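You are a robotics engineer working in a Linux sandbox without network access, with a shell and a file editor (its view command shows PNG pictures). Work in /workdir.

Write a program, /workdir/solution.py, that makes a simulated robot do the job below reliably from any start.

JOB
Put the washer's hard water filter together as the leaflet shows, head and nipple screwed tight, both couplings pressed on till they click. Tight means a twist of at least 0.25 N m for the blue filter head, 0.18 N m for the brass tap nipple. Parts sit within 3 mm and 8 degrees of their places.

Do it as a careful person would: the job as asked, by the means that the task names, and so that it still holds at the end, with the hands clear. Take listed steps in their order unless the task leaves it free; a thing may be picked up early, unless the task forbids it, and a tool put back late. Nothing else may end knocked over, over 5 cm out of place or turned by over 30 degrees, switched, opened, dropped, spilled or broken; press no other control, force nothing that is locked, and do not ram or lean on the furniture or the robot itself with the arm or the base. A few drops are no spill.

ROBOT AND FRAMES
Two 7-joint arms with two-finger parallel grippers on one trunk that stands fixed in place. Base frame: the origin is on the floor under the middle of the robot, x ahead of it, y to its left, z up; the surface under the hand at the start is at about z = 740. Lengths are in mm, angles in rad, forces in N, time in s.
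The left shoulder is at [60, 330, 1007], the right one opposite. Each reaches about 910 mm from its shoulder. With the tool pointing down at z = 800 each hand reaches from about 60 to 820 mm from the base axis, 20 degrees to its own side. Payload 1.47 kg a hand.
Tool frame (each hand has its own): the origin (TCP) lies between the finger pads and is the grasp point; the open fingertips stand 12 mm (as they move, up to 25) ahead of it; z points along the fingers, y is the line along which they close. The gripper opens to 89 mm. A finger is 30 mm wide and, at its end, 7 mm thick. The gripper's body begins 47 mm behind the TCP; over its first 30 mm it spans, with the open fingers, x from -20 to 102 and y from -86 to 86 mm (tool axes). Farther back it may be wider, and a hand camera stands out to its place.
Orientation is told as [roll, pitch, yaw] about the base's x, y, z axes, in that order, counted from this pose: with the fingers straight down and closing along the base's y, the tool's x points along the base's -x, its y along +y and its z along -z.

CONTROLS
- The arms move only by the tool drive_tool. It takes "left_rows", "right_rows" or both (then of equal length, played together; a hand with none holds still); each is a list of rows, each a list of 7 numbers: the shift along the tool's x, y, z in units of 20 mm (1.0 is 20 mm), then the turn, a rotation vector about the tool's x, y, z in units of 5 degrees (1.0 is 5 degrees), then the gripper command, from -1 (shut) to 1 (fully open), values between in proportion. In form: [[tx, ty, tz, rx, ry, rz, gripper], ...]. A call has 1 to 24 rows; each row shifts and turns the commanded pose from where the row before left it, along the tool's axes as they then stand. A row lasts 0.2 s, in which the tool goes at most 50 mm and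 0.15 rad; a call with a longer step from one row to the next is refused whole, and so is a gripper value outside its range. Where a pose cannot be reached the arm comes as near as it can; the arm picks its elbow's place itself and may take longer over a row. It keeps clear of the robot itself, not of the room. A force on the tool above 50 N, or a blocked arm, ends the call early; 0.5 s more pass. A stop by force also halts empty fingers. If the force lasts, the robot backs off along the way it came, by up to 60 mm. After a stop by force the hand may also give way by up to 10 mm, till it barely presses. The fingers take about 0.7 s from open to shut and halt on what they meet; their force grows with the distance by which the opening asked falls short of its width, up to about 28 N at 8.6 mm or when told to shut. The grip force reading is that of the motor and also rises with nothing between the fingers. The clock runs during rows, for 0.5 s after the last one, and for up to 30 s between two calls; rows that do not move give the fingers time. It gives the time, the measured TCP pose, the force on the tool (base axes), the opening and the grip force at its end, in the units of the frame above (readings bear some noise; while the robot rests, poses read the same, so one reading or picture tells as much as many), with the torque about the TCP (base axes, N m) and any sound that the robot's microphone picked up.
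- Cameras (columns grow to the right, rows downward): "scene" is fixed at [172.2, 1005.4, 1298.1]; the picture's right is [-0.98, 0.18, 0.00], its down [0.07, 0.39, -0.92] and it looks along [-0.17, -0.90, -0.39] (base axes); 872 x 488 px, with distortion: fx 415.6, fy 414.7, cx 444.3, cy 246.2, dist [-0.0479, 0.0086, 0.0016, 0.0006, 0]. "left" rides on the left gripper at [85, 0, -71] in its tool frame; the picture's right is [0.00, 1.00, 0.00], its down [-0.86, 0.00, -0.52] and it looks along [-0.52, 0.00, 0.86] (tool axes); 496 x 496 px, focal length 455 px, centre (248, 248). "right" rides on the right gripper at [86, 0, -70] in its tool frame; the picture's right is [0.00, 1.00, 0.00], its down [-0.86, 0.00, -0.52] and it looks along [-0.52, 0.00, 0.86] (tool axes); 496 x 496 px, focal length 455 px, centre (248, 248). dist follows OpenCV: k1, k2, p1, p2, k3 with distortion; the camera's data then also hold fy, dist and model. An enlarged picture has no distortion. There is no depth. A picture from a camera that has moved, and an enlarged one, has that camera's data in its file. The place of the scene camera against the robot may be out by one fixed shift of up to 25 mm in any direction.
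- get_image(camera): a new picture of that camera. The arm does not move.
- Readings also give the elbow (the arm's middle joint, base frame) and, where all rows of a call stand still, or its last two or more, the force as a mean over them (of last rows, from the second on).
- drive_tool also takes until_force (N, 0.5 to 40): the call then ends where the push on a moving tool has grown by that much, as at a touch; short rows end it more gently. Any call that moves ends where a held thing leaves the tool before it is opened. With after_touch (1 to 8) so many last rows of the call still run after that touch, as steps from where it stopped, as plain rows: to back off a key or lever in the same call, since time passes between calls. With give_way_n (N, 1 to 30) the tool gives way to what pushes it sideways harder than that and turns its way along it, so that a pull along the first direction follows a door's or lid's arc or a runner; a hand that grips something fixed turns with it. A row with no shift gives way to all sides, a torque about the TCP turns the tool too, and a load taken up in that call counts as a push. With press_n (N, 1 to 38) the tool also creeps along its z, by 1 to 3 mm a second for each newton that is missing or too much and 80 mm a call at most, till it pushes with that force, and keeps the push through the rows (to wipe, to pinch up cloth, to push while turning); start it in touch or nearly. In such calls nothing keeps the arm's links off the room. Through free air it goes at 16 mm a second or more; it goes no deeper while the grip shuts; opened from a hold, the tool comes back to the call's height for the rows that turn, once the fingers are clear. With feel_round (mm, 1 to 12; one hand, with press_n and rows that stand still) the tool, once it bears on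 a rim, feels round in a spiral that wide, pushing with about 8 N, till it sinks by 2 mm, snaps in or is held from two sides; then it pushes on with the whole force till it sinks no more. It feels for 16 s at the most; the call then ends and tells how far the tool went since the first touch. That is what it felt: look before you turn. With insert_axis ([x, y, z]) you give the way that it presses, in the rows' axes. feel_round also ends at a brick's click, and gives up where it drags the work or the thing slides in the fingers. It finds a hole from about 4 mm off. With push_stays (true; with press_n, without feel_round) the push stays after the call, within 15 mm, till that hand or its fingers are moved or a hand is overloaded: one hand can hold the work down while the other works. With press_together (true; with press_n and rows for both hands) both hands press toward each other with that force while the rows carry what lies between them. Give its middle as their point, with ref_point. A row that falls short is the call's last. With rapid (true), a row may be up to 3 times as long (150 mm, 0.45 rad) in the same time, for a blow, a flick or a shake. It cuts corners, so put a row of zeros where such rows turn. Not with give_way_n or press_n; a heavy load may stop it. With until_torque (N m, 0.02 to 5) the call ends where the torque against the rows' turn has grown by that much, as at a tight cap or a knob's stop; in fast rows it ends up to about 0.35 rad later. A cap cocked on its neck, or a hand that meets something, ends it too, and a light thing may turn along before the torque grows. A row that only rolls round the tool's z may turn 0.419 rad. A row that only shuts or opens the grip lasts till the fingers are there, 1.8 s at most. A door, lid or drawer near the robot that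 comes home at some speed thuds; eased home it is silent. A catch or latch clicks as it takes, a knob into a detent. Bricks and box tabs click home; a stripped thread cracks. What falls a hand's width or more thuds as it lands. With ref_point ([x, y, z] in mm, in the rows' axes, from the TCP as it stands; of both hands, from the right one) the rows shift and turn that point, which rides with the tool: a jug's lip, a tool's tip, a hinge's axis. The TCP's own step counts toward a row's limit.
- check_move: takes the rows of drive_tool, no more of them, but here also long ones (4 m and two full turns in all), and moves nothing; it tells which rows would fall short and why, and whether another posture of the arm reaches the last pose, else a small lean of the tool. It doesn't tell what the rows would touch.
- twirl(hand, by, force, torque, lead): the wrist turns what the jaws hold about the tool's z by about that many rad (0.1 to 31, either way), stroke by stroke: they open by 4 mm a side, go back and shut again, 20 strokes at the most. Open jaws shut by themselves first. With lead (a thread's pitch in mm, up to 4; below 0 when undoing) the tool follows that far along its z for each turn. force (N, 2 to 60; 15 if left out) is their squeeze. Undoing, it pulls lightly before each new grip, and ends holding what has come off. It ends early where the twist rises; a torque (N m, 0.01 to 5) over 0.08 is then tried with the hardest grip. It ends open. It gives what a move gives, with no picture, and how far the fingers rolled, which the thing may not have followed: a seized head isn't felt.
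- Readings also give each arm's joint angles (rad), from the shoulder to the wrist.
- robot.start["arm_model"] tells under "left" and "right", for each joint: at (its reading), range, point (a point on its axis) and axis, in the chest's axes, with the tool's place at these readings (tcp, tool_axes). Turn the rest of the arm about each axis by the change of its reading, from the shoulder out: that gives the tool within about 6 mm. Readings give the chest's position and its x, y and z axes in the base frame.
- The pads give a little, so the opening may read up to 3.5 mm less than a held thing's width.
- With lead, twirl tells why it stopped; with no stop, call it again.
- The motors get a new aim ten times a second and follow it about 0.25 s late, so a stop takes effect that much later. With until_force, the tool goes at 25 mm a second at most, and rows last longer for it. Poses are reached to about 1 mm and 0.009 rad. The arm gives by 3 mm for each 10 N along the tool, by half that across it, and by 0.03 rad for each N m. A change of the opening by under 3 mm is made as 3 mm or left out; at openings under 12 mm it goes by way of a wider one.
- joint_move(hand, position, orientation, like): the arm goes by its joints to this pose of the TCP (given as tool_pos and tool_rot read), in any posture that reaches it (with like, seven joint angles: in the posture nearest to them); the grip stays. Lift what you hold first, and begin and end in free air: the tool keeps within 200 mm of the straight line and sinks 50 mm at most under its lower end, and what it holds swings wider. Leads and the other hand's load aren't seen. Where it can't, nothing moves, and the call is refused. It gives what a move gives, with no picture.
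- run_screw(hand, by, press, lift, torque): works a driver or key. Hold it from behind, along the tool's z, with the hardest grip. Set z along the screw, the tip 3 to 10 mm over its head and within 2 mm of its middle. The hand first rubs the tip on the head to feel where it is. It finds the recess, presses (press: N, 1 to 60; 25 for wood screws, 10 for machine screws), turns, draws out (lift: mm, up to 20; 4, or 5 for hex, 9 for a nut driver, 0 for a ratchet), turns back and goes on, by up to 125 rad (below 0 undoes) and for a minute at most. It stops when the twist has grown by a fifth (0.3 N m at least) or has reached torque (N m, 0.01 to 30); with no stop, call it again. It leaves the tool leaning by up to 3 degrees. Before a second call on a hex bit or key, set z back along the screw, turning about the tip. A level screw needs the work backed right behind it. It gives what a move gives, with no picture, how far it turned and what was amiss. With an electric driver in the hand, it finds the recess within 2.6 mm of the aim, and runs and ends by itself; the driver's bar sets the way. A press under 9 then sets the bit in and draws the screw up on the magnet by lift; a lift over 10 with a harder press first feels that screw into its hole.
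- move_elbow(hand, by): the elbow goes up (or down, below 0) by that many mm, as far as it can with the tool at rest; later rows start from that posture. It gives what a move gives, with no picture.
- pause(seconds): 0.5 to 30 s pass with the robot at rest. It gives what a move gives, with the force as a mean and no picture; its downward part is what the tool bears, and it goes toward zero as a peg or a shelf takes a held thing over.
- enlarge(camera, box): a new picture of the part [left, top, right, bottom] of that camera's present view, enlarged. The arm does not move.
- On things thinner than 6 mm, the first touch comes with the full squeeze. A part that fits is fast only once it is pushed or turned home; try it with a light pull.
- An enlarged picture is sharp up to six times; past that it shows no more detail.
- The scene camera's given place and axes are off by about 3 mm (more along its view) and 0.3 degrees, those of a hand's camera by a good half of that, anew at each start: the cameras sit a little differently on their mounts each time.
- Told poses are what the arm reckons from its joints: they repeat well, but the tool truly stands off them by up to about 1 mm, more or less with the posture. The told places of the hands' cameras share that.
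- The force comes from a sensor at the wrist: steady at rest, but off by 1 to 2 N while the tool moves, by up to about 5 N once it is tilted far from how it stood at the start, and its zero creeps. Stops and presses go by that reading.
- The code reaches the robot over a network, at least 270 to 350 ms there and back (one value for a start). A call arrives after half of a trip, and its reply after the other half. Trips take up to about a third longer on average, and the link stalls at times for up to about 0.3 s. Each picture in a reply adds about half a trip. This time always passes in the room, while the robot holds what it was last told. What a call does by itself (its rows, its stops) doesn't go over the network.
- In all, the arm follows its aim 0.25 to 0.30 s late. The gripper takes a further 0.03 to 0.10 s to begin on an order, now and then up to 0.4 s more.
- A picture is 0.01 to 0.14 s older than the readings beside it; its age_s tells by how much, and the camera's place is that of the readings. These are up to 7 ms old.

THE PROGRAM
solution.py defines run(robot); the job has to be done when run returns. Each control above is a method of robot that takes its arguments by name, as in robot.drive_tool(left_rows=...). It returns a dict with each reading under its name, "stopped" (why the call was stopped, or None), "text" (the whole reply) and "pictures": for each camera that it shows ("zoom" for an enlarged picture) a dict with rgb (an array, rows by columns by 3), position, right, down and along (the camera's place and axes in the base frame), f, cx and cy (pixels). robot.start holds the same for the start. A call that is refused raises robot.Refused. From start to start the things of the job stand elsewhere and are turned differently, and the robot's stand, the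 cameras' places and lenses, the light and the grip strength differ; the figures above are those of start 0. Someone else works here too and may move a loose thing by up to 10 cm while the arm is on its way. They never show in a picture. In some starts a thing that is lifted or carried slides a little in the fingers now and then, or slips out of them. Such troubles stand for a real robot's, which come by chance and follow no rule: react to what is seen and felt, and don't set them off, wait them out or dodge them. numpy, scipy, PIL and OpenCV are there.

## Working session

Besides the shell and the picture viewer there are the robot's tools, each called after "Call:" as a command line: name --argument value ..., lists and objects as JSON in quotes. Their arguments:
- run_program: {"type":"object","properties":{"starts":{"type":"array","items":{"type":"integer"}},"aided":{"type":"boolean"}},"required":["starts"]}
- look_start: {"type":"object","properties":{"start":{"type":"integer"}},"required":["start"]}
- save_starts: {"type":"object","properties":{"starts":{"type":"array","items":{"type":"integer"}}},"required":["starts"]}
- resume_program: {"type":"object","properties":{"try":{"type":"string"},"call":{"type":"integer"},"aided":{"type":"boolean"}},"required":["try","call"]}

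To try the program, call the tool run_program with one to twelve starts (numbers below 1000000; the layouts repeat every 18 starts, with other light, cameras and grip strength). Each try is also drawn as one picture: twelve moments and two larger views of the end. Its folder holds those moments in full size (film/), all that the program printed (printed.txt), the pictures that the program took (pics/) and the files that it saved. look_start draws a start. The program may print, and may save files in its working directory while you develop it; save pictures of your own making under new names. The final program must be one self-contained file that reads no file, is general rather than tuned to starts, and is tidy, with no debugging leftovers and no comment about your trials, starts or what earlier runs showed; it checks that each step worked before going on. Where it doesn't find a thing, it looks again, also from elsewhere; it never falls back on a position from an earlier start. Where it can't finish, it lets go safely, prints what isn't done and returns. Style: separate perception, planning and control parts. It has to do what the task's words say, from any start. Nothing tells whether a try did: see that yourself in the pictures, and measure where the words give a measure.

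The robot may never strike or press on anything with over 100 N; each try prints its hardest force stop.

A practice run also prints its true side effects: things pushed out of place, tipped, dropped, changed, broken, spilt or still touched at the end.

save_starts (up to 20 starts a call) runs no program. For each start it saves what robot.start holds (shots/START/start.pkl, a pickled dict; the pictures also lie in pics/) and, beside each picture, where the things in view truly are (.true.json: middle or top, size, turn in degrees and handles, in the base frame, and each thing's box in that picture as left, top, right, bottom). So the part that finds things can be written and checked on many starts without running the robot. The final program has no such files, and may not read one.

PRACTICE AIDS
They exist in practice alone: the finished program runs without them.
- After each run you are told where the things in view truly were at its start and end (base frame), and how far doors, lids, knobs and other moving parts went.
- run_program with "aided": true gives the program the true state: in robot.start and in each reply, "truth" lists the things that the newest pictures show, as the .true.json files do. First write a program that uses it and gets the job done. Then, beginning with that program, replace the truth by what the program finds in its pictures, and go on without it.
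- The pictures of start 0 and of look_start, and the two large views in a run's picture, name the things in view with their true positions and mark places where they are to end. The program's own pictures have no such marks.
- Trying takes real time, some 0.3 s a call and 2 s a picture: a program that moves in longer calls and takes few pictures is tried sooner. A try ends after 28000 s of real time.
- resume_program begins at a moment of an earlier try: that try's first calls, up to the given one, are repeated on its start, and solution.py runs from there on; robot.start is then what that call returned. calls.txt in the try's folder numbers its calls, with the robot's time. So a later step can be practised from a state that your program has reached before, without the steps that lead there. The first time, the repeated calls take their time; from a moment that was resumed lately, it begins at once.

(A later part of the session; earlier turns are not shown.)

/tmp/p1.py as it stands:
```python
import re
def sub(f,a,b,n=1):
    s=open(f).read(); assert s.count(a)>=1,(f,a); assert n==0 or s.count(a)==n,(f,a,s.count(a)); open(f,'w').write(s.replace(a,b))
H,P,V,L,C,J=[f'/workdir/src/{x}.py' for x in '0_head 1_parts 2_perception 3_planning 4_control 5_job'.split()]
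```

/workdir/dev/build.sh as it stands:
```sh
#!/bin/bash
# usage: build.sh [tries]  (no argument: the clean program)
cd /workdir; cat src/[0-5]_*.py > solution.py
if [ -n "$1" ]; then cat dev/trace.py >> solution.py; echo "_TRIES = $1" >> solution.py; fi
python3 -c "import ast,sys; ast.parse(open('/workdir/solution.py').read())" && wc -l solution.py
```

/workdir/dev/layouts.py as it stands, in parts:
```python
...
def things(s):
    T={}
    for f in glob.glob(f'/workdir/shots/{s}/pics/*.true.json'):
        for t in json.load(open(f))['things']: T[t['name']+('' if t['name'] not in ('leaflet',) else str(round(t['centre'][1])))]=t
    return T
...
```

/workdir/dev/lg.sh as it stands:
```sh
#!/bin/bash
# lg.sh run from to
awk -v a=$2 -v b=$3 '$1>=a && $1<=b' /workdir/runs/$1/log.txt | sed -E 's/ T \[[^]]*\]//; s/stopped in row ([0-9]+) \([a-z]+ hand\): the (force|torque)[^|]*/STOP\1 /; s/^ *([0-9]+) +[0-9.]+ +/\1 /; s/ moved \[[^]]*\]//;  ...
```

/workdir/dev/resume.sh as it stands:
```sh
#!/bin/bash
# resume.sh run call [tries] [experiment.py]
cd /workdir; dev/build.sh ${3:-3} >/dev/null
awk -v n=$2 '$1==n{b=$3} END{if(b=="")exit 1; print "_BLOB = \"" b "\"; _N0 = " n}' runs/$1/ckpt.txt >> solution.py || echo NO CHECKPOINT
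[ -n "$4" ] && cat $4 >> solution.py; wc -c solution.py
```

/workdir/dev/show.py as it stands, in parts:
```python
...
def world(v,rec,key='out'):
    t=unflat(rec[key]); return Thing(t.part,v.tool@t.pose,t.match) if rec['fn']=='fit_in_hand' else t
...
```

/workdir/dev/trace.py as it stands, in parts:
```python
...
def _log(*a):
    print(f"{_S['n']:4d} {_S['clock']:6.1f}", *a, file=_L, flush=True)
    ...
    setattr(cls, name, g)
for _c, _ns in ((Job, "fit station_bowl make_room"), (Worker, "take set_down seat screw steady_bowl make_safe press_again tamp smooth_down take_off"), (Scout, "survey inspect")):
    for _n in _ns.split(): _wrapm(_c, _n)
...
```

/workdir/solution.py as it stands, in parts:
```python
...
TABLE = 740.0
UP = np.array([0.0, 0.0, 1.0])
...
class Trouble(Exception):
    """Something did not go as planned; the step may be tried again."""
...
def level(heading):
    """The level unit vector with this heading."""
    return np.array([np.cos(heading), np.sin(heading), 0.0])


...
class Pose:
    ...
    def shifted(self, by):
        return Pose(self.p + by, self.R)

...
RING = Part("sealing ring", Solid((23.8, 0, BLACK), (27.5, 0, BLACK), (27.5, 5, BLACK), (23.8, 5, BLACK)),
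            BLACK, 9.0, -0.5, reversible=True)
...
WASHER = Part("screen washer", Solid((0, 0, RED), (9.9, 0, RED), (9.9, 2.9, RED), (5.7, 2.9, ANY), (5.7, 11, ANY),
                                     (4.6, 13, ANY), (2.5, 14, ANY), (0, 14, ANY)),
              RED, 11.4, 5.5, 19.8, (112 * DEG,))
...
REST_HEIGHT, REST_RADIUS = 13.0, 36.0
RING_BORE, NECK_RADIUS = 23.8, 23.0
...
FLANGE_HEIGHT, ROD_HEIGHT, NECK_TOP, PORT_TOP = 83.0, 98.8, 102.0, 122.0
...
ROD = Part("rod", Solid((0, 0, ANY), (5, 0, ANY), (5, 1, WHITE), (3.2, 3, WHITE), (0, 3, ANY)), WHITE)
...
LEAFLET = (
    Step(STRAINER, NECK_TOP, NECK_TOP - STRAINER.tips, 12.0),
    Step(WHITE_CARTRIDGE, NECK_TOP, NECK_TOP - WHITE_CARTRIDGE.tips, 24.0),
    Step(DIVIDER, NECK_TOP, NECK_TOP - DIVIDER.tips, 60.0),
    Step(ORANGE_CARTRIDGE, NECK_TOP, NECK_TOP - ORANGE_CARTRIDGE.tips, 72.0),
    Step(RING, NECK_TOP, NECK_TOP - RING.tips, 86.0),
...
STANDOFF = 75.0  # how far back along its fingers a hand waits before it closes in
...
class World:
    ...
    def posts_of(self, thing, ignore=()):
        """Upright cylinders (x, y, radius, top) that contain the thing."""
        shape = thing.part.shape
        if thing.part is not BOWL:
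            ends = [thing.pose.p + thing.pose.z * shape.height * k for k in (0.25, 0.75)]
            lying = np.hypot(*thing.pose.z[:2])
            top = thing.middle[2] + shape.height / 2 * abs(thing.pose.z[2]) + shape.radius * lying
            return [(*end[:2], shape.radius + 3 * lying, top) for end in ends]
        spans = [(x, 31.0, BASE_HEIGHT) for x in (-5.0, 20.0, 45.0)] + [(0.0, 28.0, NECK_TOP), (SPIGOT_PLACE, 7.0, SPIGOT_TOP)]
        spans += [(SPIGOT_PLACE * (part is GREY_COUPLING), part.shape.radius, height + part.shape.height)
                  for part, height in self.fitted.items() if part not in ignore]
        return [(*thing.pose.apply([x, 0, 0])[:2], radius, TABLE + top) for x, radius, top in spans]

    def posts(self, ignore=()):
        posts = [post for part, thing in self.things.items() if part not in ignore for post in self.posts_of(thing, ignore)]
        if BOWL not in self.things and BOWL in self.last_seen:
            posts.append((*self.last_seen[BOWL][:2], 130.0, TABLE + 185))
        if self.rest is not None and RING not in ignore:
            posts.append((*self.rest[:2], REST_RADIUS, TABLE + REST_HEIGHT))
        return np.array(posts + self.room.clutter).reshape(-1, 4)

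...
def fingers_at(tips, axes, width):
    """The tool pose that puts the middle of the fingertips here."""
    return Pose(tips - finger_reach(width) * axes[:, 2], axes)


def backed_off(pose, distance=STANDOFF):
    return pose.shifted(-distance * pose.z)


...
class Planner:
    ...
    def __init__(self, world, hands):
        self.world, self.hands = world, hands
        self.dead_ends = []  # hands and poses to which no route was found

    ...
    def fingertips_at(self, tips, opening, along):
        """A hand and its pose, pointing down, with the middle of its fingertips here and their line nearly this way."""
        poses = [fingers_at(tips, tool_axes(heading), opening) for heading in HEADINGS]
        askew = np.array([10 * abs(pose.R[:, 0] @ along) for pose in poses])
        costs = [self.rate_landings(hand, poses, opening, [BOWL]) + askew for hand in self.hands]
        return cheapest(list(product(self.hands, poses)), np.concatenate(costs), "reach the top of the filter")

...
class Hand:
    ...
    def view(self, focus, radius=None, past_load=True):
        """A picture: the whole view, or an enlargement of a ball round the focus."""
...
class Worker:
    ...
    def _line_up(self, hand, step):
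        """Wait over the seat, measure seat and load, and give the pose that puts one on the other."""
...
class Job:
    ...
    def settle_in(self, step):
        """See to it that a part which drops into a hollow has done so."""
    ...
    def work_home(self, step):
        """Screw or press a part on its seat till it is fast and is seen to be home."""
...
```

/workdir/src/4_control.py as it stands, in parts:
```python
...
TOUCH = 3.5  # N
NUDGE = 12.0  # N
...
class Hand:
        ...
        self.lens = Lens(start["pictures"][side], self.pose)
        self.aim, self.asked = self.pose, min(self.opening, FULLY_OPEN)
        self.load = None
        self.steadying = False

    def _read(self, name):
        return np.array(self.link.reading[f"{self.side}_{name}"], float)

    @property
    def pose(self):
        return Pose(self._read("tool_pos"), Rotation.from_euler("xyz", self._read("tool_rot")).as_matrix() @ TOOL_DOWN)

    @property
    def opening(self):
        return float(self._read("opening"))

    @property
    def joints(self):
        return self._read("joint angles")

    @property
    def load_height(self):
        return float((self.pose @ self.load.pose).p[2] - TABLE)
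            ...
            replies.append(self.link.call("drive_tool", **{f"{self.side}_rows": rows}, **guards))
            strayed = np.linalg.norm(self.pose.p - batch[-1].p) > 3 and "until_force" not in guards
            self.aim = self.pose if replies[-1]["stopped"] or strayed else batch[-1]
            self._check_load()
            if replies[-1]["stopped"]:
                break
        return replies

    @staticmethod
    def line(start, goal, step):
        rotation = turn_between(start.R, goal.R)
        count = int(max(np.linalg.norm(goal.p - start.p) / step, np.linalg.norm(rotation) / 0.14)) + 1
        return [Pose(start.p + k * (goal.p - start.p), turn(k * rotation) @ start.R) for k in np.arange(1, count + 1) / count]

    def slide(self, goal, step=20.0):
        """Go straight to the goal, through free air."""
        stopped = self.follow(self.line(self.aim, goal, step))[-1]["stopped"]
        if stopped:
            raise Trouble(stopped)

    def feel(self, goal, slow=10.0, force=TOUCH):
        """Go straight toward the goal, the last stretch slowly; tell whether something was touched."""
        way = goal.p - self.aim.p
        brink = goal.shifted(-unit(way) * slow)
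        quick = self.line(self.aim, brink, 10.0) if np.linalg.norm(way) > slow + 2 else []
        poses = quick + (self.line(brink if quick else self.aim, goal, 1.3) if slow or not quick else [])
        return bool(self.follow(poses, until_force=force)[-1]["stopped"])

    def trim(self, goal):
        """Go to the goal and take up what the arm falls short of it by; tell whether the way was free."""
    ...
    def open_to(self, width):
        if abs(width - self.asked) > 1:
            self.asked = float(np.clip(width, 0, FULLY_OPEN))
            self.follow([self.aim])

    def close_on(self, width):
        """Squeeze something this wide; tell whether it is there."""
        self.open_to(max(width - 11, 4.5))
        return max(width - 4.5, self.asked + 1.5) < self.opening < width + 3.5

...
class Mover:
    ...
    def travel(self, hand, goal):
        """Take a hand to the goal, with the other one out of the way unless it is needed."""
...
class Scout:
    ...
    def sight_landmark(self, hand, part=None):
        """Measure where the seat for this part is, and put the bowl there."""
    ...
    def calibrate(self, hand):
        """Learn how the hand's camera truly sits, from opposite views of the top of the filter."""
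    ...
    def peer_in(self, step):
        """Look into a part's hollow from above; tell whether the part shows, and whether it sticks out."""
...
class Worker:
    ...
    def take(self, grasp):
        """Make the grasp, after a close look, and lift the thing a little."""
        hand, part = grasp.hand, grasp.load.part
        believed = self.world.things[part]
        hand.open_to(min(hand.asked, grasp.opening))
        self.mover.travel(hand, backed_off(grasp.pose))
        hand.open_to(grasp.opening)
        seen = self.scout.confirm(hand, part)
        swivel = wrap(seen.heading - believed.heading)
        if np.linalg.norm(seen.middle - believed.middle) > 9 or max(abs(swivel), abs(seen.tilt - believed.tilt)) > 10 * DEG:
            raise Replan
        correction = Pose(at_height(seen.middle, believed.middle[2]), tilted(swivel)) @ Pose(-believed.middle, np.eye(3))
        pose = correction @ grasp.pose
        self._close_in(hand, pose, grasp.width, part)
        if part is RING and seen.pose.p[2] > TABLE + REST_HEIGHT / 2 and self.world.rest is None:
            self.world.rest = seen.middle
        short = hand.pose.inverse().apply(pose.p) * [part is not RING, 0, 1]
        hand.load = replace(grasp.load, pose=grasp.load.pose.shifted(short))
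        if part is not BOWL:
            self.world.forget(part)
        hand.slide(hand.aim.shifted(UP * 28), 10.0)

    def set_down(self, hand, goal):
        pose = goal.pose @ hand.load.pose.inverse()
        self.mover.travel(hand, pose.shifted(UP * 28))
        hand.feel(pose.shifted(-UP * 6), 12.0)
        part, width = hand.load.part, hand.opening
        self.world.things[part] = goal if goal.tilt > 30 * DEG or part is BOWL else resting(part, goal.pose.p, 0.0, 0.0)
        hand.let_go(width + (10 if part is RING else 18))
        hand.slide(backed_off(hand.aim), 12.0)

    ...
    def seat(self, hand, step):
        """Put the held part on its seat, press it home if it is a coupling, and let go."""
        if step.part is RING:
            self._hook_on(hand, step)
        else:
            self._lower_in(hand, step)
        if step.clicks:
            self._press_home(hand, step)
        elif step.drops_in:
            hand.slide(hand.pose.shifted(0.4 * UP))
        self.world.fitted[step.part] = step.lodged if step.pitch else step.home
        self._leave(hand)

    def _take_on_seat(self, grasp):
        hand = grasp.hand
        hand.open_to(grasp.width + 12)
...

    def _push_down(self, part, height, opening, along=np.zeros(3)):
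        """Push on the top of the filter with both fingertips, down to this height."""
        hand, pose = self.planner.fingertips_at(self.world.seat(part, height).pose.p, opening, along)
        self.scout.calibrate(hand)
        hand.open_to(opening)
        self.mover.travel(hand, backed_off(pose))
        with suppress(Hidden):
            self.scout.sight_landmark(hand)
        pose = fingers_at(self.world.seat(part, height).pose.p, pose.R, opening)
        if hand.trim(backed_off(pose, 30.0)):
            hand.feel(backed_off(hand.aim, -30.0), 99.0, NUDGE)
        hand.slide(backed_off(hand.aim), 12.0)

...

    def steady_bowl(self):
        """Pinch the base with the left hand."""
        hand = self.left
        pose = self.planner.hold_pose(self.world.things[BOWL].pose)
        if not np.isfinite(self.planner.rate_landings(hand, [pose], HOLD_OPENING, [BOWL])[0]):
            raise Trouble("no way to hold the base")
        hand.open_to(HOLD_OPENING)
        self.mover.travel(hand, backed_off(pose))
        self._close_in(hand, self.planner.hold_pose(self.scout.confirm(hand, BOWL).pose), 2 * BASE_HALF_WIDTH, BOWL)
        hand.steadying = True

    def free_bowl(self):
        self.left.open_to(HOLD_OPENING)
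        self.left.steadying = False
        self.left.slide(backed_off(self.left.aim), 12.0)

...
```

View /tmp/a.png

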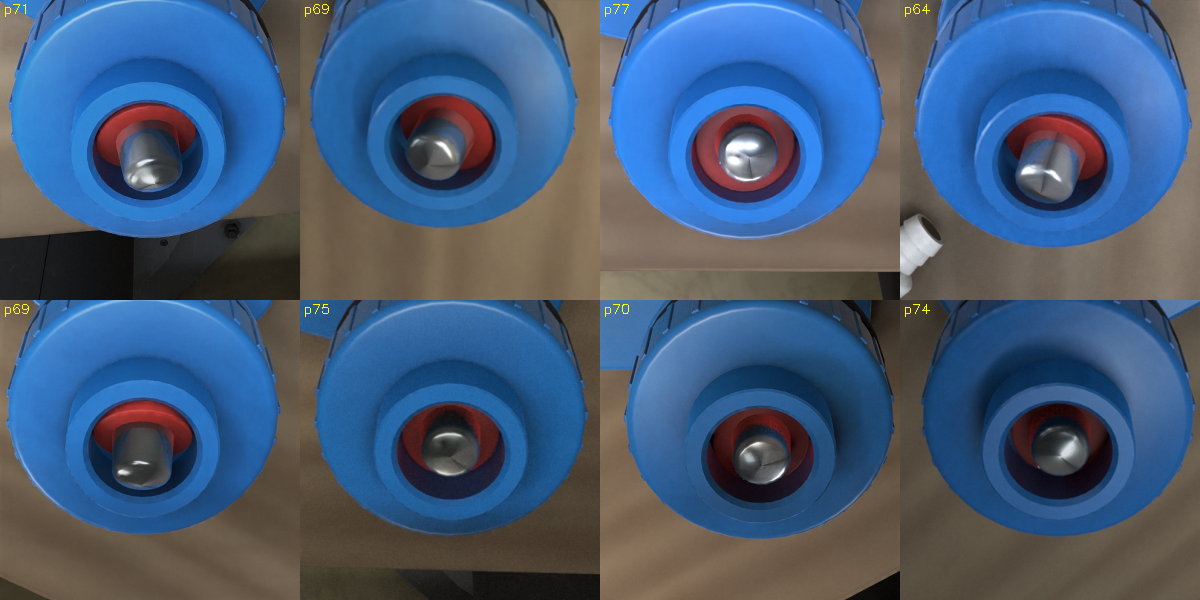

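```bash
cd /workdir; cat > /tmp/e1.py <<'EOF'
exec(open('/tmp/p1.py').read())
s=open(C).read()
a=s.index("    def _push_down"); b=s.index("    def steady_bowl")
s=s[:a]+'''    def _reach_down(self, height, opening, along=np.zeros(3)):
        """Lower the fingertips over the filter to this height, pushing down what is in their way."""
        hand, pose = self.planner.fingertips_at(self.world.seat(ROD, height).pose.p, opening, along)
        self.scout.calibrate(hand)
        hand.open_to(opening)
        self.mover.travel(hand, backed_off(pose))
        with suppress(Hidden):
            self.scout.sight_landmark(hand)
        if hand.trim(backed_off(fingers_at(self.world.seat(ROD, height).pose.p, pose.R, opening), 20.0)):
            hand.feel(backed_off(hand.aim, -20.0), 99.0, NUDGE)
        return hand

    def tamp(self, step):
        """Push a part that sticks out of its hollow down to the rim."""
        self._reach_down(step.mouth + 1, 13.0).withdraw()

    def smooth_down(self, step, ring):
        """With a finger on either side of the neck, push a ring that is wedged aslant down to its flange."""
        self._reach_down(step.home + RING.shape.height + 1, 2 * NECK_RADIUS + 3, level(ring.heading)).withdraw()

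    def centre_washer(self):
        """Close the fingertips loosely round the washer's dome, both ways, in case it went in aslant."""
        opening = 34.0
        for heading in (0.0, np.pi / 2):
            hand = self._reach_down(PORT_TOP + 2.0, opening, level(heading))
            hand.open_to(WASHER.width + 1)
            hand.open_to(opening)
            hand.withdraw()

'''+s[b:]
open(C,'w').write(s)
sub(C,'''    def feel(self, goal, slow=10.0, force=TOUCH):''','''    def withdraw(self):
        self.slide(backed_off(self.aim), 12.0)

    def feel(self, goal, slow=10.0, force=TOUCH):''')
sub(C,"hand.slide(backed_off(hand.aim), 12.0)","hand.withdraw()",0)
sub(C,"self.left.slide(backed_off(self.left.aim), 12.0)","self.left.withdraw()")
sub(C,'''    @staticmethod
    def _close_in(hand, pose, width, part):
        """From the standoff, come in along the fingers and grip."""
        hand.slide(backed_off(pose, STANDOFF - 15))
        if hand.feel(pose, 5.0, 5.0) and np.linalg.norm(hand.pose.p - pose.p) > 2:
            raise Trouble(f"the fingers met something on their way to the {part.name}")
        if not hand.close_on(width):
            raise Trouble(f"the fingers missed the {part.name}")
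''','''    def _close_in(self, hand, pose, width, part):
        """From the standoff, come in along the fingers and grip."""
        hand.slide(backed_off(pose, STANDOFF - 15))
        barred = hand.feel(pose, 5.0, 5.0) and np.linalg.norm(hand.pose.p - pose.p) > 2
        if barred or not hand.close_on(width):
            self.planner.dead_ends.append((hand, pose))
            raise Trouble(f"the fingers {'met something on their way to' if barred else 'missed'} the {part.name}")
''')
sub(L,"self.dead_ends = []  # hands and poses to which no route was found","self.dead_ends = []  # hands and poses that have not worked")
sub(L,'''        if self.rest is not None and RING not in ignore:
''','''        taking_ring = RING in ignore and RING in self.things and self.things[RING].raised
        if self.rest is not None and not taking_ring:
''')
sub(L,'''            return [(*end[:2], shape.radius + 3 * lying, top) for end in ends]
''','''            radius = REST_RADIUS if thing.part is RING and thing.raised else shape.radius + 3 * lying
            return [(*end[:2], radius, top) for end in ends]
''')
sub(P,'''    @property
    def heading(self):''','''    @property
    def raised(self):
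        """Whether a ring lies on its rest, not on the table."""
        return self.pose.p[2] > TABLE + REST_HEIGHT / 2

    @property
    def heading(self):''')
sub(C,"if part is RING and seen.pose.p[2] > TABLE + REST_HEIGHT / 2 and self.world.rest is None:","if part is RING and seen.raised and self.world.rest is None:")
sub(J,'''        if step.drops_in:
            self.settle_in(step)
        else:
            self.work_home(step)
''','''        if step.drops_in:
            self.settle_in(step)
        else:
            self.work_home(step)
        if part is WASHER:
            self.worker.centre_washer()
''')
sub('/workdir/dev/trace.py','tamp smooth_down','tamp smooth_down centre_washer')
EOF
python3 /tmp/e1.py; grep -n "withdraw" src/4_control.py | wc -l; dev/resume.sh 035_start206 238 3; cat >> solution.py <<'EOF'
def _EXP(job):
    job.scout.peer_in(LEAFLET[6])
    job.worker.centre_washer()
    job.scout.peer_in(LEAFLET[6])
EOF
```

```text
8
123992 solution.py
```

Call:
resume_program --try "035_start206" --call 238 --aided true

```text
start 206: the program ran to its end; ended at 584 s after 23 calls; force stops 0; side effects: none; picture: runs/036_start206/film.png
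truly, at the start (base frame, mm): clear filter bowl middle [521.0, -108.0, 791.0], turned -37.0 degrees; steel strainer middle [558.0, 8.0, 746.0], turned 129.0 degrees; white pleated cartridge middle [495.0, 92.0, 758.0], turned 153.0 degrees; green divider middle [734.0, -261.0, 746.0], turned -144.0 degrees; orange descaler cartridge middle [668.0, -148.0, 753.0], turned 153.0 degrees; black sealing ring middle [622.0, 102.0, 755.0], turned -98.0 degrees; red screen washer middle [744.0, -356.0, 747.0], turned -15.0 degrees; blue filter head middle [631.0, -274.0, 755.0], turned 87.0 degrees; brass tap nipple middle [756.0, -174.0, 754.0], turned -119.0 degrees; yellow hose coupling middle [738.0, -93.0, 752.0], turned 1.0 degrees; grey hose coupling middle [505.0, -295.0, 752.0], turned -115.0 degrees; wooden ring rest middle [622.0, 102.0, 746.0], turned -98.0 degrees
truly, at the end (base frame, mm): clear filter bowl middle [510.0, -101.0, 791.0], turned 76.0 degrees; steel strainer middle [506.0, -120.0, 758.0], turned 141.0 degrees; white pleated cartridge middle [506.0, -120.0, 782.0], turned 141.0 degrees; orange descaler cartridge middle [505.0, -120.0, 825.0], turned 156.0 degrees; black sealing ring middle [505.0, -120.0, 828.0], turned -126.0 degrees; red screen washer middle [504.0, -120.0, 860.0], turned -24.0 degrees; blue filter head middle [505.0, -120.0, 846.0], turned 78.0 degrees; brass tap nipple middle [756.0, -174.0, 754.0], turned -119.0 degrees; yellow hose coupling middle [738.0, -93.0, 752.0], turned 1.0 degrees; grey hose coupling middle [505.0, -295.0, 752.0], turned -115.0 degrees; wooden ring rest middle [622.0, 102.0, 746.0], turned -98.0 degrees; leaflet middle [923.0, -110.0, 873.0], turned -88.0 degrees
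```

```bash
cd /workdir; W=170 dev/lg.sh 036_start206 238 270;  python3 dev/show.py 036_start206 2 3 4 6 -s 300 -c 4 -n
```

```text
239 fit_landmark p1 filter head m0.76 at [ 505.3 -119.8 846.5] tilt 0.0 h75 err [0.3 0.2 0.5] true tilt 0
240 paint p2 red 0.00
240 paint p2 red 0.39
240 PEER screen washer (True, False) ([504.0, -120.0, 860.0], 34)
240 CENTRE_WASHER
241 R rows1 g34 [511.3, -117.0, 955.2] h30 l3 F [0.8, -0.2, 0.3] o 34.3 
242 R joint [505.5, -119.8, 963.2] h90 l0 dq0.09 F [0.4, -0.4, 0.4] o 34.3 
243 fit_landmark p3 filter head m0.76 at [ 505.2 -119.8 846.5] tilt 0.0 h75 err [0.2 0.2 0.5] true tilt 0
244 R rows6 g34 f6 [505.5, -119.9, 908.2] h90 l0 F [0.5, -0.6, 0.4] o 34.3 
245 R rows1 g34 [505.4, -119.9, 908.3] h90 l0 F [0.3, -0.5, 0.6] o 34.3 
246 R rows16 g34 f12 [505.5, -119.4, 889.6] h90 l0 F [0.4, -0.6, 0.2] o 34.3 
247 R rows1 g12 [505.1, -119.6, 889.4] h90 l0 F [0.5, -0.4, 0.2] o 12.2 
248 R rows1 g34 [505.1, -119.6, 889.4] h90 l0 F [0.6, -0.3, 0.3] o 34.3 
249 R rows7 g34 [504.9, -119.9, 963.9] h90 l0 F [0.4, -0.3, 0.3] o 34.3 
250 R joint [505.7, -120.2, 963.3] h0 l0 dq0.06 F [0.1, -0.9, 0.4] o 34.3 
251 fit_landmark p4 filter head m0.73 at [ 505.3 -119.9 846.5] tilt 0.0 h75 err [0.3 0.1 0.5] true tilt 0
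252 R rows6 g34 f6 [505.0, -119.9, 908.1] h0 l0 F [0.6, -0.3, 0.2] o 34.3 
253 R rows1 g34 [505.0, -119.9, 908.0] h0 l0 F [0.7, -0.3, 0.2] o 34.3 
254 R rows16 g34 f12 [505.8, -119.6, 889.5] h0 l0 F [0.3, -0.6, 0.8] o 34.3 
255 R rows1 g12 [505.8, -119.5, 889.6] h0 l0 F [0.3, -0.3, 0.8] o 12.2 
256 R rows1 g34 [505.8, -119.5, 889.6] h0 l0 F [0.4, -0.5, 0.9] o 34.3 
257 R rows7 g34 [505.2, -120.2, 964.3] h0 l0 F [0.7, -0.2, 0.2] o 34.3 
258 R rows1 g89 [505.1, -120.2, 963.9] h0 l0 F [0.6, -0.3, 0.3] o 88.9 
259 R joint [513.8, -120.9, 954.6] h0 l3 dq0.06 F [0.9, -0.7, 0.7] o 88.9 
260 fit_landmark p5 filter head m0.75 at [ 505.2 -119.8 846.5] tilt 0.0 h75 err [0.2 0.2 0.5] true tilt 0
261 paint p6 red 0.00
261 paint p6 red 0.43
261 PEER screen washer (True, False) ([504.0, -120.0, 860.0], 34)
261 END 7 cpu 2
```

View /tmp/a.png

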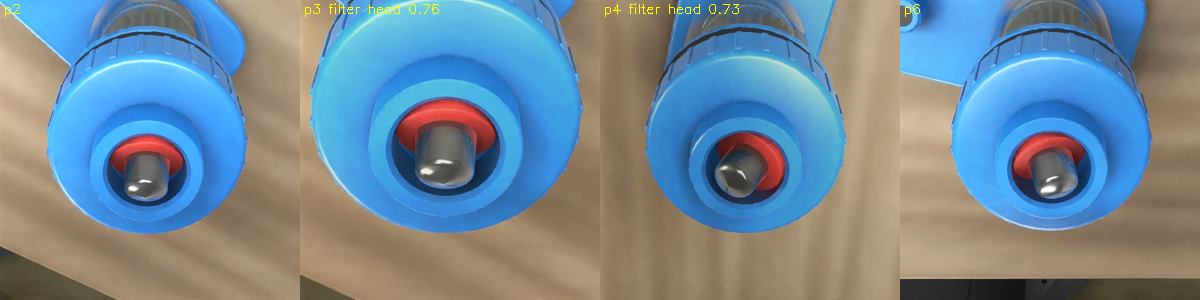

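```bash
cd /workdir; cat > /tmp/e1.py <<'EOF'
exec(open('/tmp/p1.py').read())
s=open(C).read()
a=s.index("    def centre_washer"); b=s.index("    def steady_bowl")
open(C,'w').write(s[:a]+s[b:])
sub(J,'''        if part is WASHER:
            self.worker.centre_washer()
''','')
sub('/workdir/dev/trace.py',' centre_washer','')
EOF
python3 /tmp/e1.py; dev/resume.sh 035_start206 258 3; cat >> solution.py <<'EOF'
def _EXP(job):
    hand, step, w = job.worker.right, LEAFLET[7], job.worker
    for force in (8.0, 8.0, 12.0, 12.0):
        mouth = w._line_up(hand, step)
        hand.trim(mouth.shifted(8 * UP))
        hand.feel(hand.aim.shifted(-UP * 13), 99.0, force)
        _log("HEIGHT", force, hand.load_height)
        hand.slide(hand.aim.shifted(UP * 62), 6.0)
        hand.view(job.world.seat(WASHER, 115).middle, 20)
        _log("WASHER", _S["truth"].get(WASHER))
EOF
```

```text
123489 solution.py
```

Call:
resume_program --try "035_start206" --call 258 --aided true

```text
start 206: the program ran to its end; ended at 636 s after 29 calls; force stops 0; side effects: filter nipple is still touched; picture: runs/037_start206/film.png
truly, at the start (base frame, mm): clear filter bowl middle [521.0, -108.0, 791.0], turned -37.0 degrees; steel strainer middle [558.0, 8.0, 746.0], turned 129.0 degrees; white pleated cartridge middle [495.0, 92.0, 758.0], turned 153.0 degrees; green divider middle [734.0, -261.0, 746.0], turned -144.0 degrees; orange descaler cartridge middle [668.0, -148.0, 753.0], turned 153.0 degrees; black sealing ring middle [622.0, 102.0, 755.0], turned -98.0 degrees; red screen washer middle [744.0, -356.0, 747.0], turned -15.0 degrees; blue filter head middle [631.0, -274.0, 755.0], turned 87.0 degrees; brass tap nipple middle [756.0, -174.0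, 754.0], turned -119.0 degrees; yellow hose coupling middle [738.0, -93.0, 752.0], turned 1.0 degrees; grey hose coupling middle [505.0, -295.0, 752.0], turned -115.0 degrees; wooden ring rest middle [622.0, 102.0, 746.0], turned -98.0 degrees
truly, at the end (base frame, mm): clear filter bowl middle [510.0, -100.0, 791.0], turned 76.0 degrees; steel strainer middle [506.0, -120.0, 758.0], turned 141.0 degrees; white pleated cartridge middle [506.0, -120.0, 782.0], turned 141.0 degrees; black sealing ring middle [505.0, -120.0, 828.0], turned -126.0 degrees; red screen washer middle [506.0, -120.0, 857.0], turned -22.0 degrees; blue filter head middle [505.0, -120.0, 846.0], turned 79.0 degrees; brass tap nipple middle [507.0, -120.0, 937.0], turned 89.0 degrees; yellow hose coupling middle [738.0, -93.0, 752.0], turned 1.0 degrees; grey hose coupling middle [505.0, -295.0, 752.0], turned -115.0 degrees; wooden ring rest middle [622.0, 102.0, 746.0], turned -98.0 degrees; leaflet middle [923.0, -110.0, 873.0], turned -88.0 degrees
```

```bash
cd /workdir; W=150 dev/lg.sh 037_start206 238 370 | grep -E "HEIGHT|WASHER|f8|f12|fit_in"; dev/resume.sh 035_start206 225 3; cat >> solution.py <<'EOF'
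def _EXP(job):
    hand, step, w = job.worker.right, LEAFLET[6], job.worker
    for dx, force in ((0, 3.5), (-0.7, 3.5), (-1.4, 3.5), (-2.1, 3.5), (0.7, 2.5), (0.7, 3.5), (1.4, 3.5), (2.1, 3.5), (0, 3.5)):
        mouth = w._line_up(hand, step)
        hand.trim(mouth.shifted(5 * UP + dx * mouth.R[:, 0]))
        hand.feel(hand.aim.shifted(-UP * 10), 99.0, force)
        _log("HEIGHT", dx, force, hand.load_height)
        hand.slide(hand.aim.shifted(UP * 62), 6.0)
    w._line_up(hand, step)
EOF
```

```text
261 fit_in_hand p2 tap nipple m0.70 at [ 504.1 -119.6 942.6] tilt 0.2 h0 err [-1.9 0.4 -0.4] true tilt 0
263 R rows11 g17 f8 [507.4, -119.9, 899.9] h0 l0 F [-0.1, -0.5, 1.1] o 27.6 stopped in row 11 
263 HEIGHT 8.0 123.3019327614769
265 WASHER {'name': 'red screen washer', 'centre': [504.0, -120.0, 860.0], 'size': [20.0, 20.0, 14.0], 'yaw': -23.0, 'tilt': 32, 'foot_top_z': [847.0,
267 fit_in_hand p5 tap nipple m0.67 at [ 506.5 -119.9 943.8] tilt 0.2 h0 err [-0.5 0.1 -0.2] true tilt 5
270 R rows11 g17 f8 [505.3, -120.2, 895.8] h0 l0 F [-1.3, -1.3, 6.1] o 27.6 
270 HEIGHT 8.0 119.20022398083597
272 WASHER {'name': 'red screen washer', 'centre': [504.0, -119.0, 857.0], 'size': [20.0, 20.0, 14.0], 'yaw': -23.0, 'tilt': 0, 'foot_top_z': [850.0, 
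275 fit_in_hand p8 tap nipple m0.70 at [ 503.9 -120. 942.7] tilt 0.0 h0 err [-1.1 0. -0.3] true tilt 1
278 R rows11 g17 f12 [505.4, -119.9, 896.7] h0 l0 F [-1.3, -1.6, 6.1] o 27.6 
278 HEIGHT 12.0 120.09825402555953
280 WASHER {'name': 'red screen washer', 'centre': [506.0, -120.0, 857.0], 'size': [20.0, 20.0, 14.0], 'yaw': -22.0, 'tilt': 0, 'foot_top_z': [850.0, 
283 fit_in_hand p11 tap nipple m0.70 at [ 504.4 -119.9 942.8] tilt 0.0 h0 err [-1.6 0.1 -0.2] true tilt 0
285 R rows11 g17 f12 [507.1, -119.6, 897.5] h0 l0 F [-2.0, -1.7, 7.3] o 27.6 
285 HEIGHT 12.0 120.89807734563601
287 WASHER {'name': 'red screen washer', 'centre': [506.0, -120.0, 857.0], 'size': [20.0, 20.0, 14.0], 'yaw': -22.0, 'tilt': 0, 'foot_top_z': [850.0, 
123449 solution.py
```

Call:
resume_program --try "035_start206" --call 225 --aided true

```text
start 206: the program ran to its end; ended at 627 s after 57 calls; force stops 0; side effects: filter screen is still touched; picture: runs/038_start206/film.png
truly, at the start (base frame, mm): clear filter bowl middle [521.0, -108.0, 791.0], turned -37.0 degrees; steel strainer middle [558.0, 8.0, 746.0], turned 129.0 degrees; white pleated cartridge middle [495.0, 92.0, 758.0], turned 153.0 degrees; green divider middle [734.0, -261.0, 746.0], turned -144.0 degrees; orange descaler cartridge middle [668.0, -148.0, 753.0], turned 153.0 degrees; black sealing ring middle [622.0, 102.0, 755.0], turned -98.0 degrees; red screen washer middle [744.0, -356.0, 747.0], turned -15.0 degrees; blue filter head middle [631.0, -274.0, 755.0], turned 87.0 degrees; brass tap nipple middle [756.0, -174.0, 754.0], turned -119.0 degrees; yellow hose coupling middle [738.0, -93.0, 752.0], turned 1.0 degrees; grey hose coupling middle [505.0, -295.0, 752.0],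 turned -115.0 degrees; wooden ring rest middle [622.0, 102.0, 746.0], turned -98.0 degrees
truly, at the end (base frame, mm): clear filter bowl middle [509.0, -101.0, 791.0], turned 75.0 degrees; steel strainer middle [505.0, -121.0, 758.0], turned 141.0 degrees; white pleated cartridge middle [505.0, -121.0, 782.0], turned 141.0 degrees; orange descaler cartridge middle [505.0, -121.0, 825.0], turned 155.0 degrees; black sealing ring middle [504.0, -121.0, 828.0], turned -126.0 degrees; red screen washer middle [505.0, -120.0, 929.0], turned -14.0 degrees; blue filter head middle [504.0, -121.0, 846.0], turned 78.0 degrees; brass tap nipple middle [756.0, -174.0, 754.0], turned -119.0 degrees; yellow hose coupling middle [738.0, -93.0, 752.0], turned 1.0 degrees; grey hose coupling middle [505.0, -295.0, 752.0], turned -115.0 degrees; wooden ring rest middle [622.0, 102.0, 746.0], turned -98.0 degrees; leaflet middle [923.0, -110.0, 873.0], turned -88.0 degrees
```

```bash
cd /workdir; W=150 dev/lg.sh 038_start206 225 370 | grep -E "HEIGHT|f[23].5|fit_in"
```

```text
228 fit_in_hand p2 screen washer m0.38 at [ 503.6 -121. 930.5] tilt 0.1 h0 err [-0.4 0. -0.5] true tilt 0
230 R rows8 g5 f3.5 [505.5, -119.7, 891.6] h30 l0 F [-0.2, -0.5, 0.5] o 10.8 stopped in row 7 (
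230 HEIGHT 0 3.5 120.80292977777731
233 fit_in_hand p4 screen washer m0.38 at [ 504.3 -120.7 929.1] tilt 0.1 h0 err [-0.7 -0.7 0.1] true tilt 0
235 R rows8 g5 f3.5 [505.2, -120.0, 891.1] h30 l0 F [0.2, -0.6, 0.5] o 10.8 stopped in row 8 (
235 HEIGHT -0.7 3.5 120.29648845564168
238 fit_in_hand p6 screen washer m0.39 at [ 503.5 -120.6 928.8] tilt 0.4 h0 err [-0.5 -0.6 -0.2] true tilt 1
241 R rows8 g5 f3.5 [504.3, -120.8, 888.3] h30 l0 F [0.3, -0.4, 0.7] o 10.8 
241 HEIGHT -1.4 3.5 117.50452443589404
245 fit_in_hand p8 screen washer m0.38 at [ 504.2 -120.6 930.4] tilt 0.1 h0 err [-0.8 -0.6 -0.6] true tilt 0
248 R rows8 g5 f3.5 [504.2, -121.1, 887.9] h30 l0 F [0.1, -0.6, 0.4] o 10.8 
248 HEIGHT -2.1 3.5 117.10452985361894
252 fit_in_hand p10 screen washer m0.38 at [ 504.3 -120.2 930.2] tilt 0.1 h0 err [-0.7 -0.2 0.2] true tilt 0
255 R rows8 g5 f2.5 [505.8, -119.6, 891.7] h30 l0 F [-0.4, -0.6, 1.0] o 10.8 stopped in row 8 (
255 HEIGHT 0.7 2.5 120.90450214010855
258 fit_in_hand p12 screen washer m0.38 at [ 505.2 -120.2 929.5] tilt 0.1 h0 err [-0.8 -0.2 0.5] true tilt 0
261 R rows8 g5 f3.5 [506.7, -119.6, 892.3] h30 l0 F [-0.8, -0.6, 0.7] o 10.8 stopped in row 8 (
261 HEIGHT 0.7 3.5 121.5005690885572
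264 fit_in_hand p14 screen washer m0.38 at [ 505.7 -119.5 929.8] tilt 0.3 h0 err [-0.3 -0.5 -0.2] true tilt 1
266 R rows8 g5 f3.5 [507.4, -118.7, 892.4] h30 l0 F [-0.3, -0.6, 1.0] o 10.8 stopped in row 7 (
266 HEIGHT 1.4 3.5 121.59132873235751
269 fit_in_hand p16 screen washer m0.39 at [ 505.7 -119.2 930.1] tilt 0.5 h0 err [-1.3 -0.2 0.1] true tilt 1
272 R rows8 g5 f3.5 [507.4, -119.4, 892.6] h30 l0 F [-0.3, -0.2, 0.9] o 10.8 stopped in row 8 (
272 HEIGHT 2.1 3.5 121.81032987782476
276 fit_in_hand p18 screen washer m0.38 at [ 504.3 -120.4 931. ] tilt 0.3 h0 err [-0.7 -0.4 -0. ] true tilt 0
279 R rows8 g5 f3.5 [506.1, -119.9, 891.3] h30 l0 F [-0.3, -0.2, 1.1] o 10.8 stopped in row 8 (
279 HEIGHT 0 3.5 120.49736171287202
282 fit_in_hand p20 screen washer m0.38 at [ 504.3 -120.8 929.1] tilt 0.2 h0 err [-0.7 -0.8 0.1] true tilt 1
```

```bash
cd /workdir; wc -l src/*.py; cat dev/build.sh; sed -n 1,200p src/0_head.py
```

```text
   129 src/0_head.py
   276 src/1_parts.py
   499 src/2_perception.py
   528 src/3_planning.py
   609 src/4_control.py
   153 src/5_job.py
  2194 total
#!/bin/bash
# usage: build.sh [tries]  (no argument: the clean program)
cd /workdir; cat src/[0-5]_*.py > solution.py
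if [ -n "$1" ]; then cat dev/trace.py >> solution.py; echo "_TRIES = $1" >> solution.py; fi
python3 -c "import ast,sys; ast.parse(open('/workdir/solution.py').read())" && wc -l solution.py
"""Put the washer's hard water filter together, in the order of its leaflet.

Sections: geometry, the parts, perception, planning, control, the job.
Lengths are in mm and angles in rad; places are in the base frame unless said otherwise.
"""
from collections import Counter
from contextlib import suppress
from dataclasses import dataclass, field, replace
from functools import cached_property, lru_cache
from itertools import cycle, islice, product
from operator import attrgetter

import cv2
import numpy as np
from scipy import ndimage
from scipy.optimize import least_squares
from scipy.spatial.transform import Rotation

# =====================================================================================
# Geometry
# =====================================================================================

TABLE = 740.0
UP = np.array([0.0, 0.0, 1.0])
TOOL_DOWN = np.diag([-1.0, 1.0, -1.0])
DEG = np.pi / 180
HEADINGS = np.arange(0, 360, 15) * DEG


class Trouble(Exception):
    """Something did not go as planned; the step may be tried again."""


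class NoWay(Trouble):
    """The planner finds no way to do it."""


class Hidden(Trouble):
    """What marks a seat does not show in the picture."""


class Replan(Trouble):
    """A close look showed a thing otherwise than it was planned for."""


def unit(v):
    v = np.asarray(v, float)
    return v / np.maximum(np.linalg.norm(v, axis=-1, keepdims=True), 1e-12)


def level(heading):
    """The level unit vector with this heading."""
    return np.array([np.cos(heading), np.sin(heading), 0.0])


def heading_of(v):
    return float(np.arctan2(v[1], v[0]))


def wrap(angle):
    return (angle + np.pi) % (2 * np.pi) - np.pi


def at_height(point, z):
    return np.array([point[0], point[1], z], float)


def level_distance(a, b):
    return float(np.hypot(a[0] - b[0], a[1] - b[1]))


def turn(rotation_vector):
    return Rotation.from_rotvec(rotation_vector).as_matrix()


def turn_between(start, end):
    """The rotation vector, in base axes, that takes one orientation to another."""
    return Rotation.from_matrix(end @ start.T).as_rotvec()


def angle_between(a, b):
    return float(np.arccos(np.clip(unit(a) @ unit(b), -1, 1)))


@dataclass(frozen=True)
class Pose:
    """A place and an orientation, whose columns are the x, y and z axes."""

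    p: np.ndarray
    R: np.ndarray

    def __matmul__(self, other):
        return Pose(self.p + self.R @ other.p, self.R @ other.R)

    def inverse(self):
        return Pose(-self.R.T @ self.p, self.R.T)

    def apply(self, points):
        return self.p + np.asarray(points, float) @ self.R.T

    def shifted(self, by):
        return Pose(self.p + by, self.R)

    def rolled(self, angle):
        return Pose(self.p, self.R @ turn(angle * UP))

    @property
    def z(self):
        return self.R[:, 2]


def tilted(heading, tilt=0.0):
    """The orientation whose z axis leans by `tilt` from the vertical toward `heading`."""
    return turn(heading * UP) @ turn([0.0, tilt, 0.0])


def tool_axes(heading, lean=0.0, side=0.0):
    """A tool that points down with its camera toward `heading`.

    With `lean` the hand leans toward its camera, with `side` toward one of its fingers.
    """
    return tilted(heading, lean) @ turn([np.pi + side, 0.0, 0.0])


def finger_reach(opening):
    """How far the fingertips stand ahead of the TCP; they swing on parallel links."""
    return np.sqrt(55.0 ** 2 - (np.asarray(opening) / 2 - 9.04) ** 2) - 30.04
```

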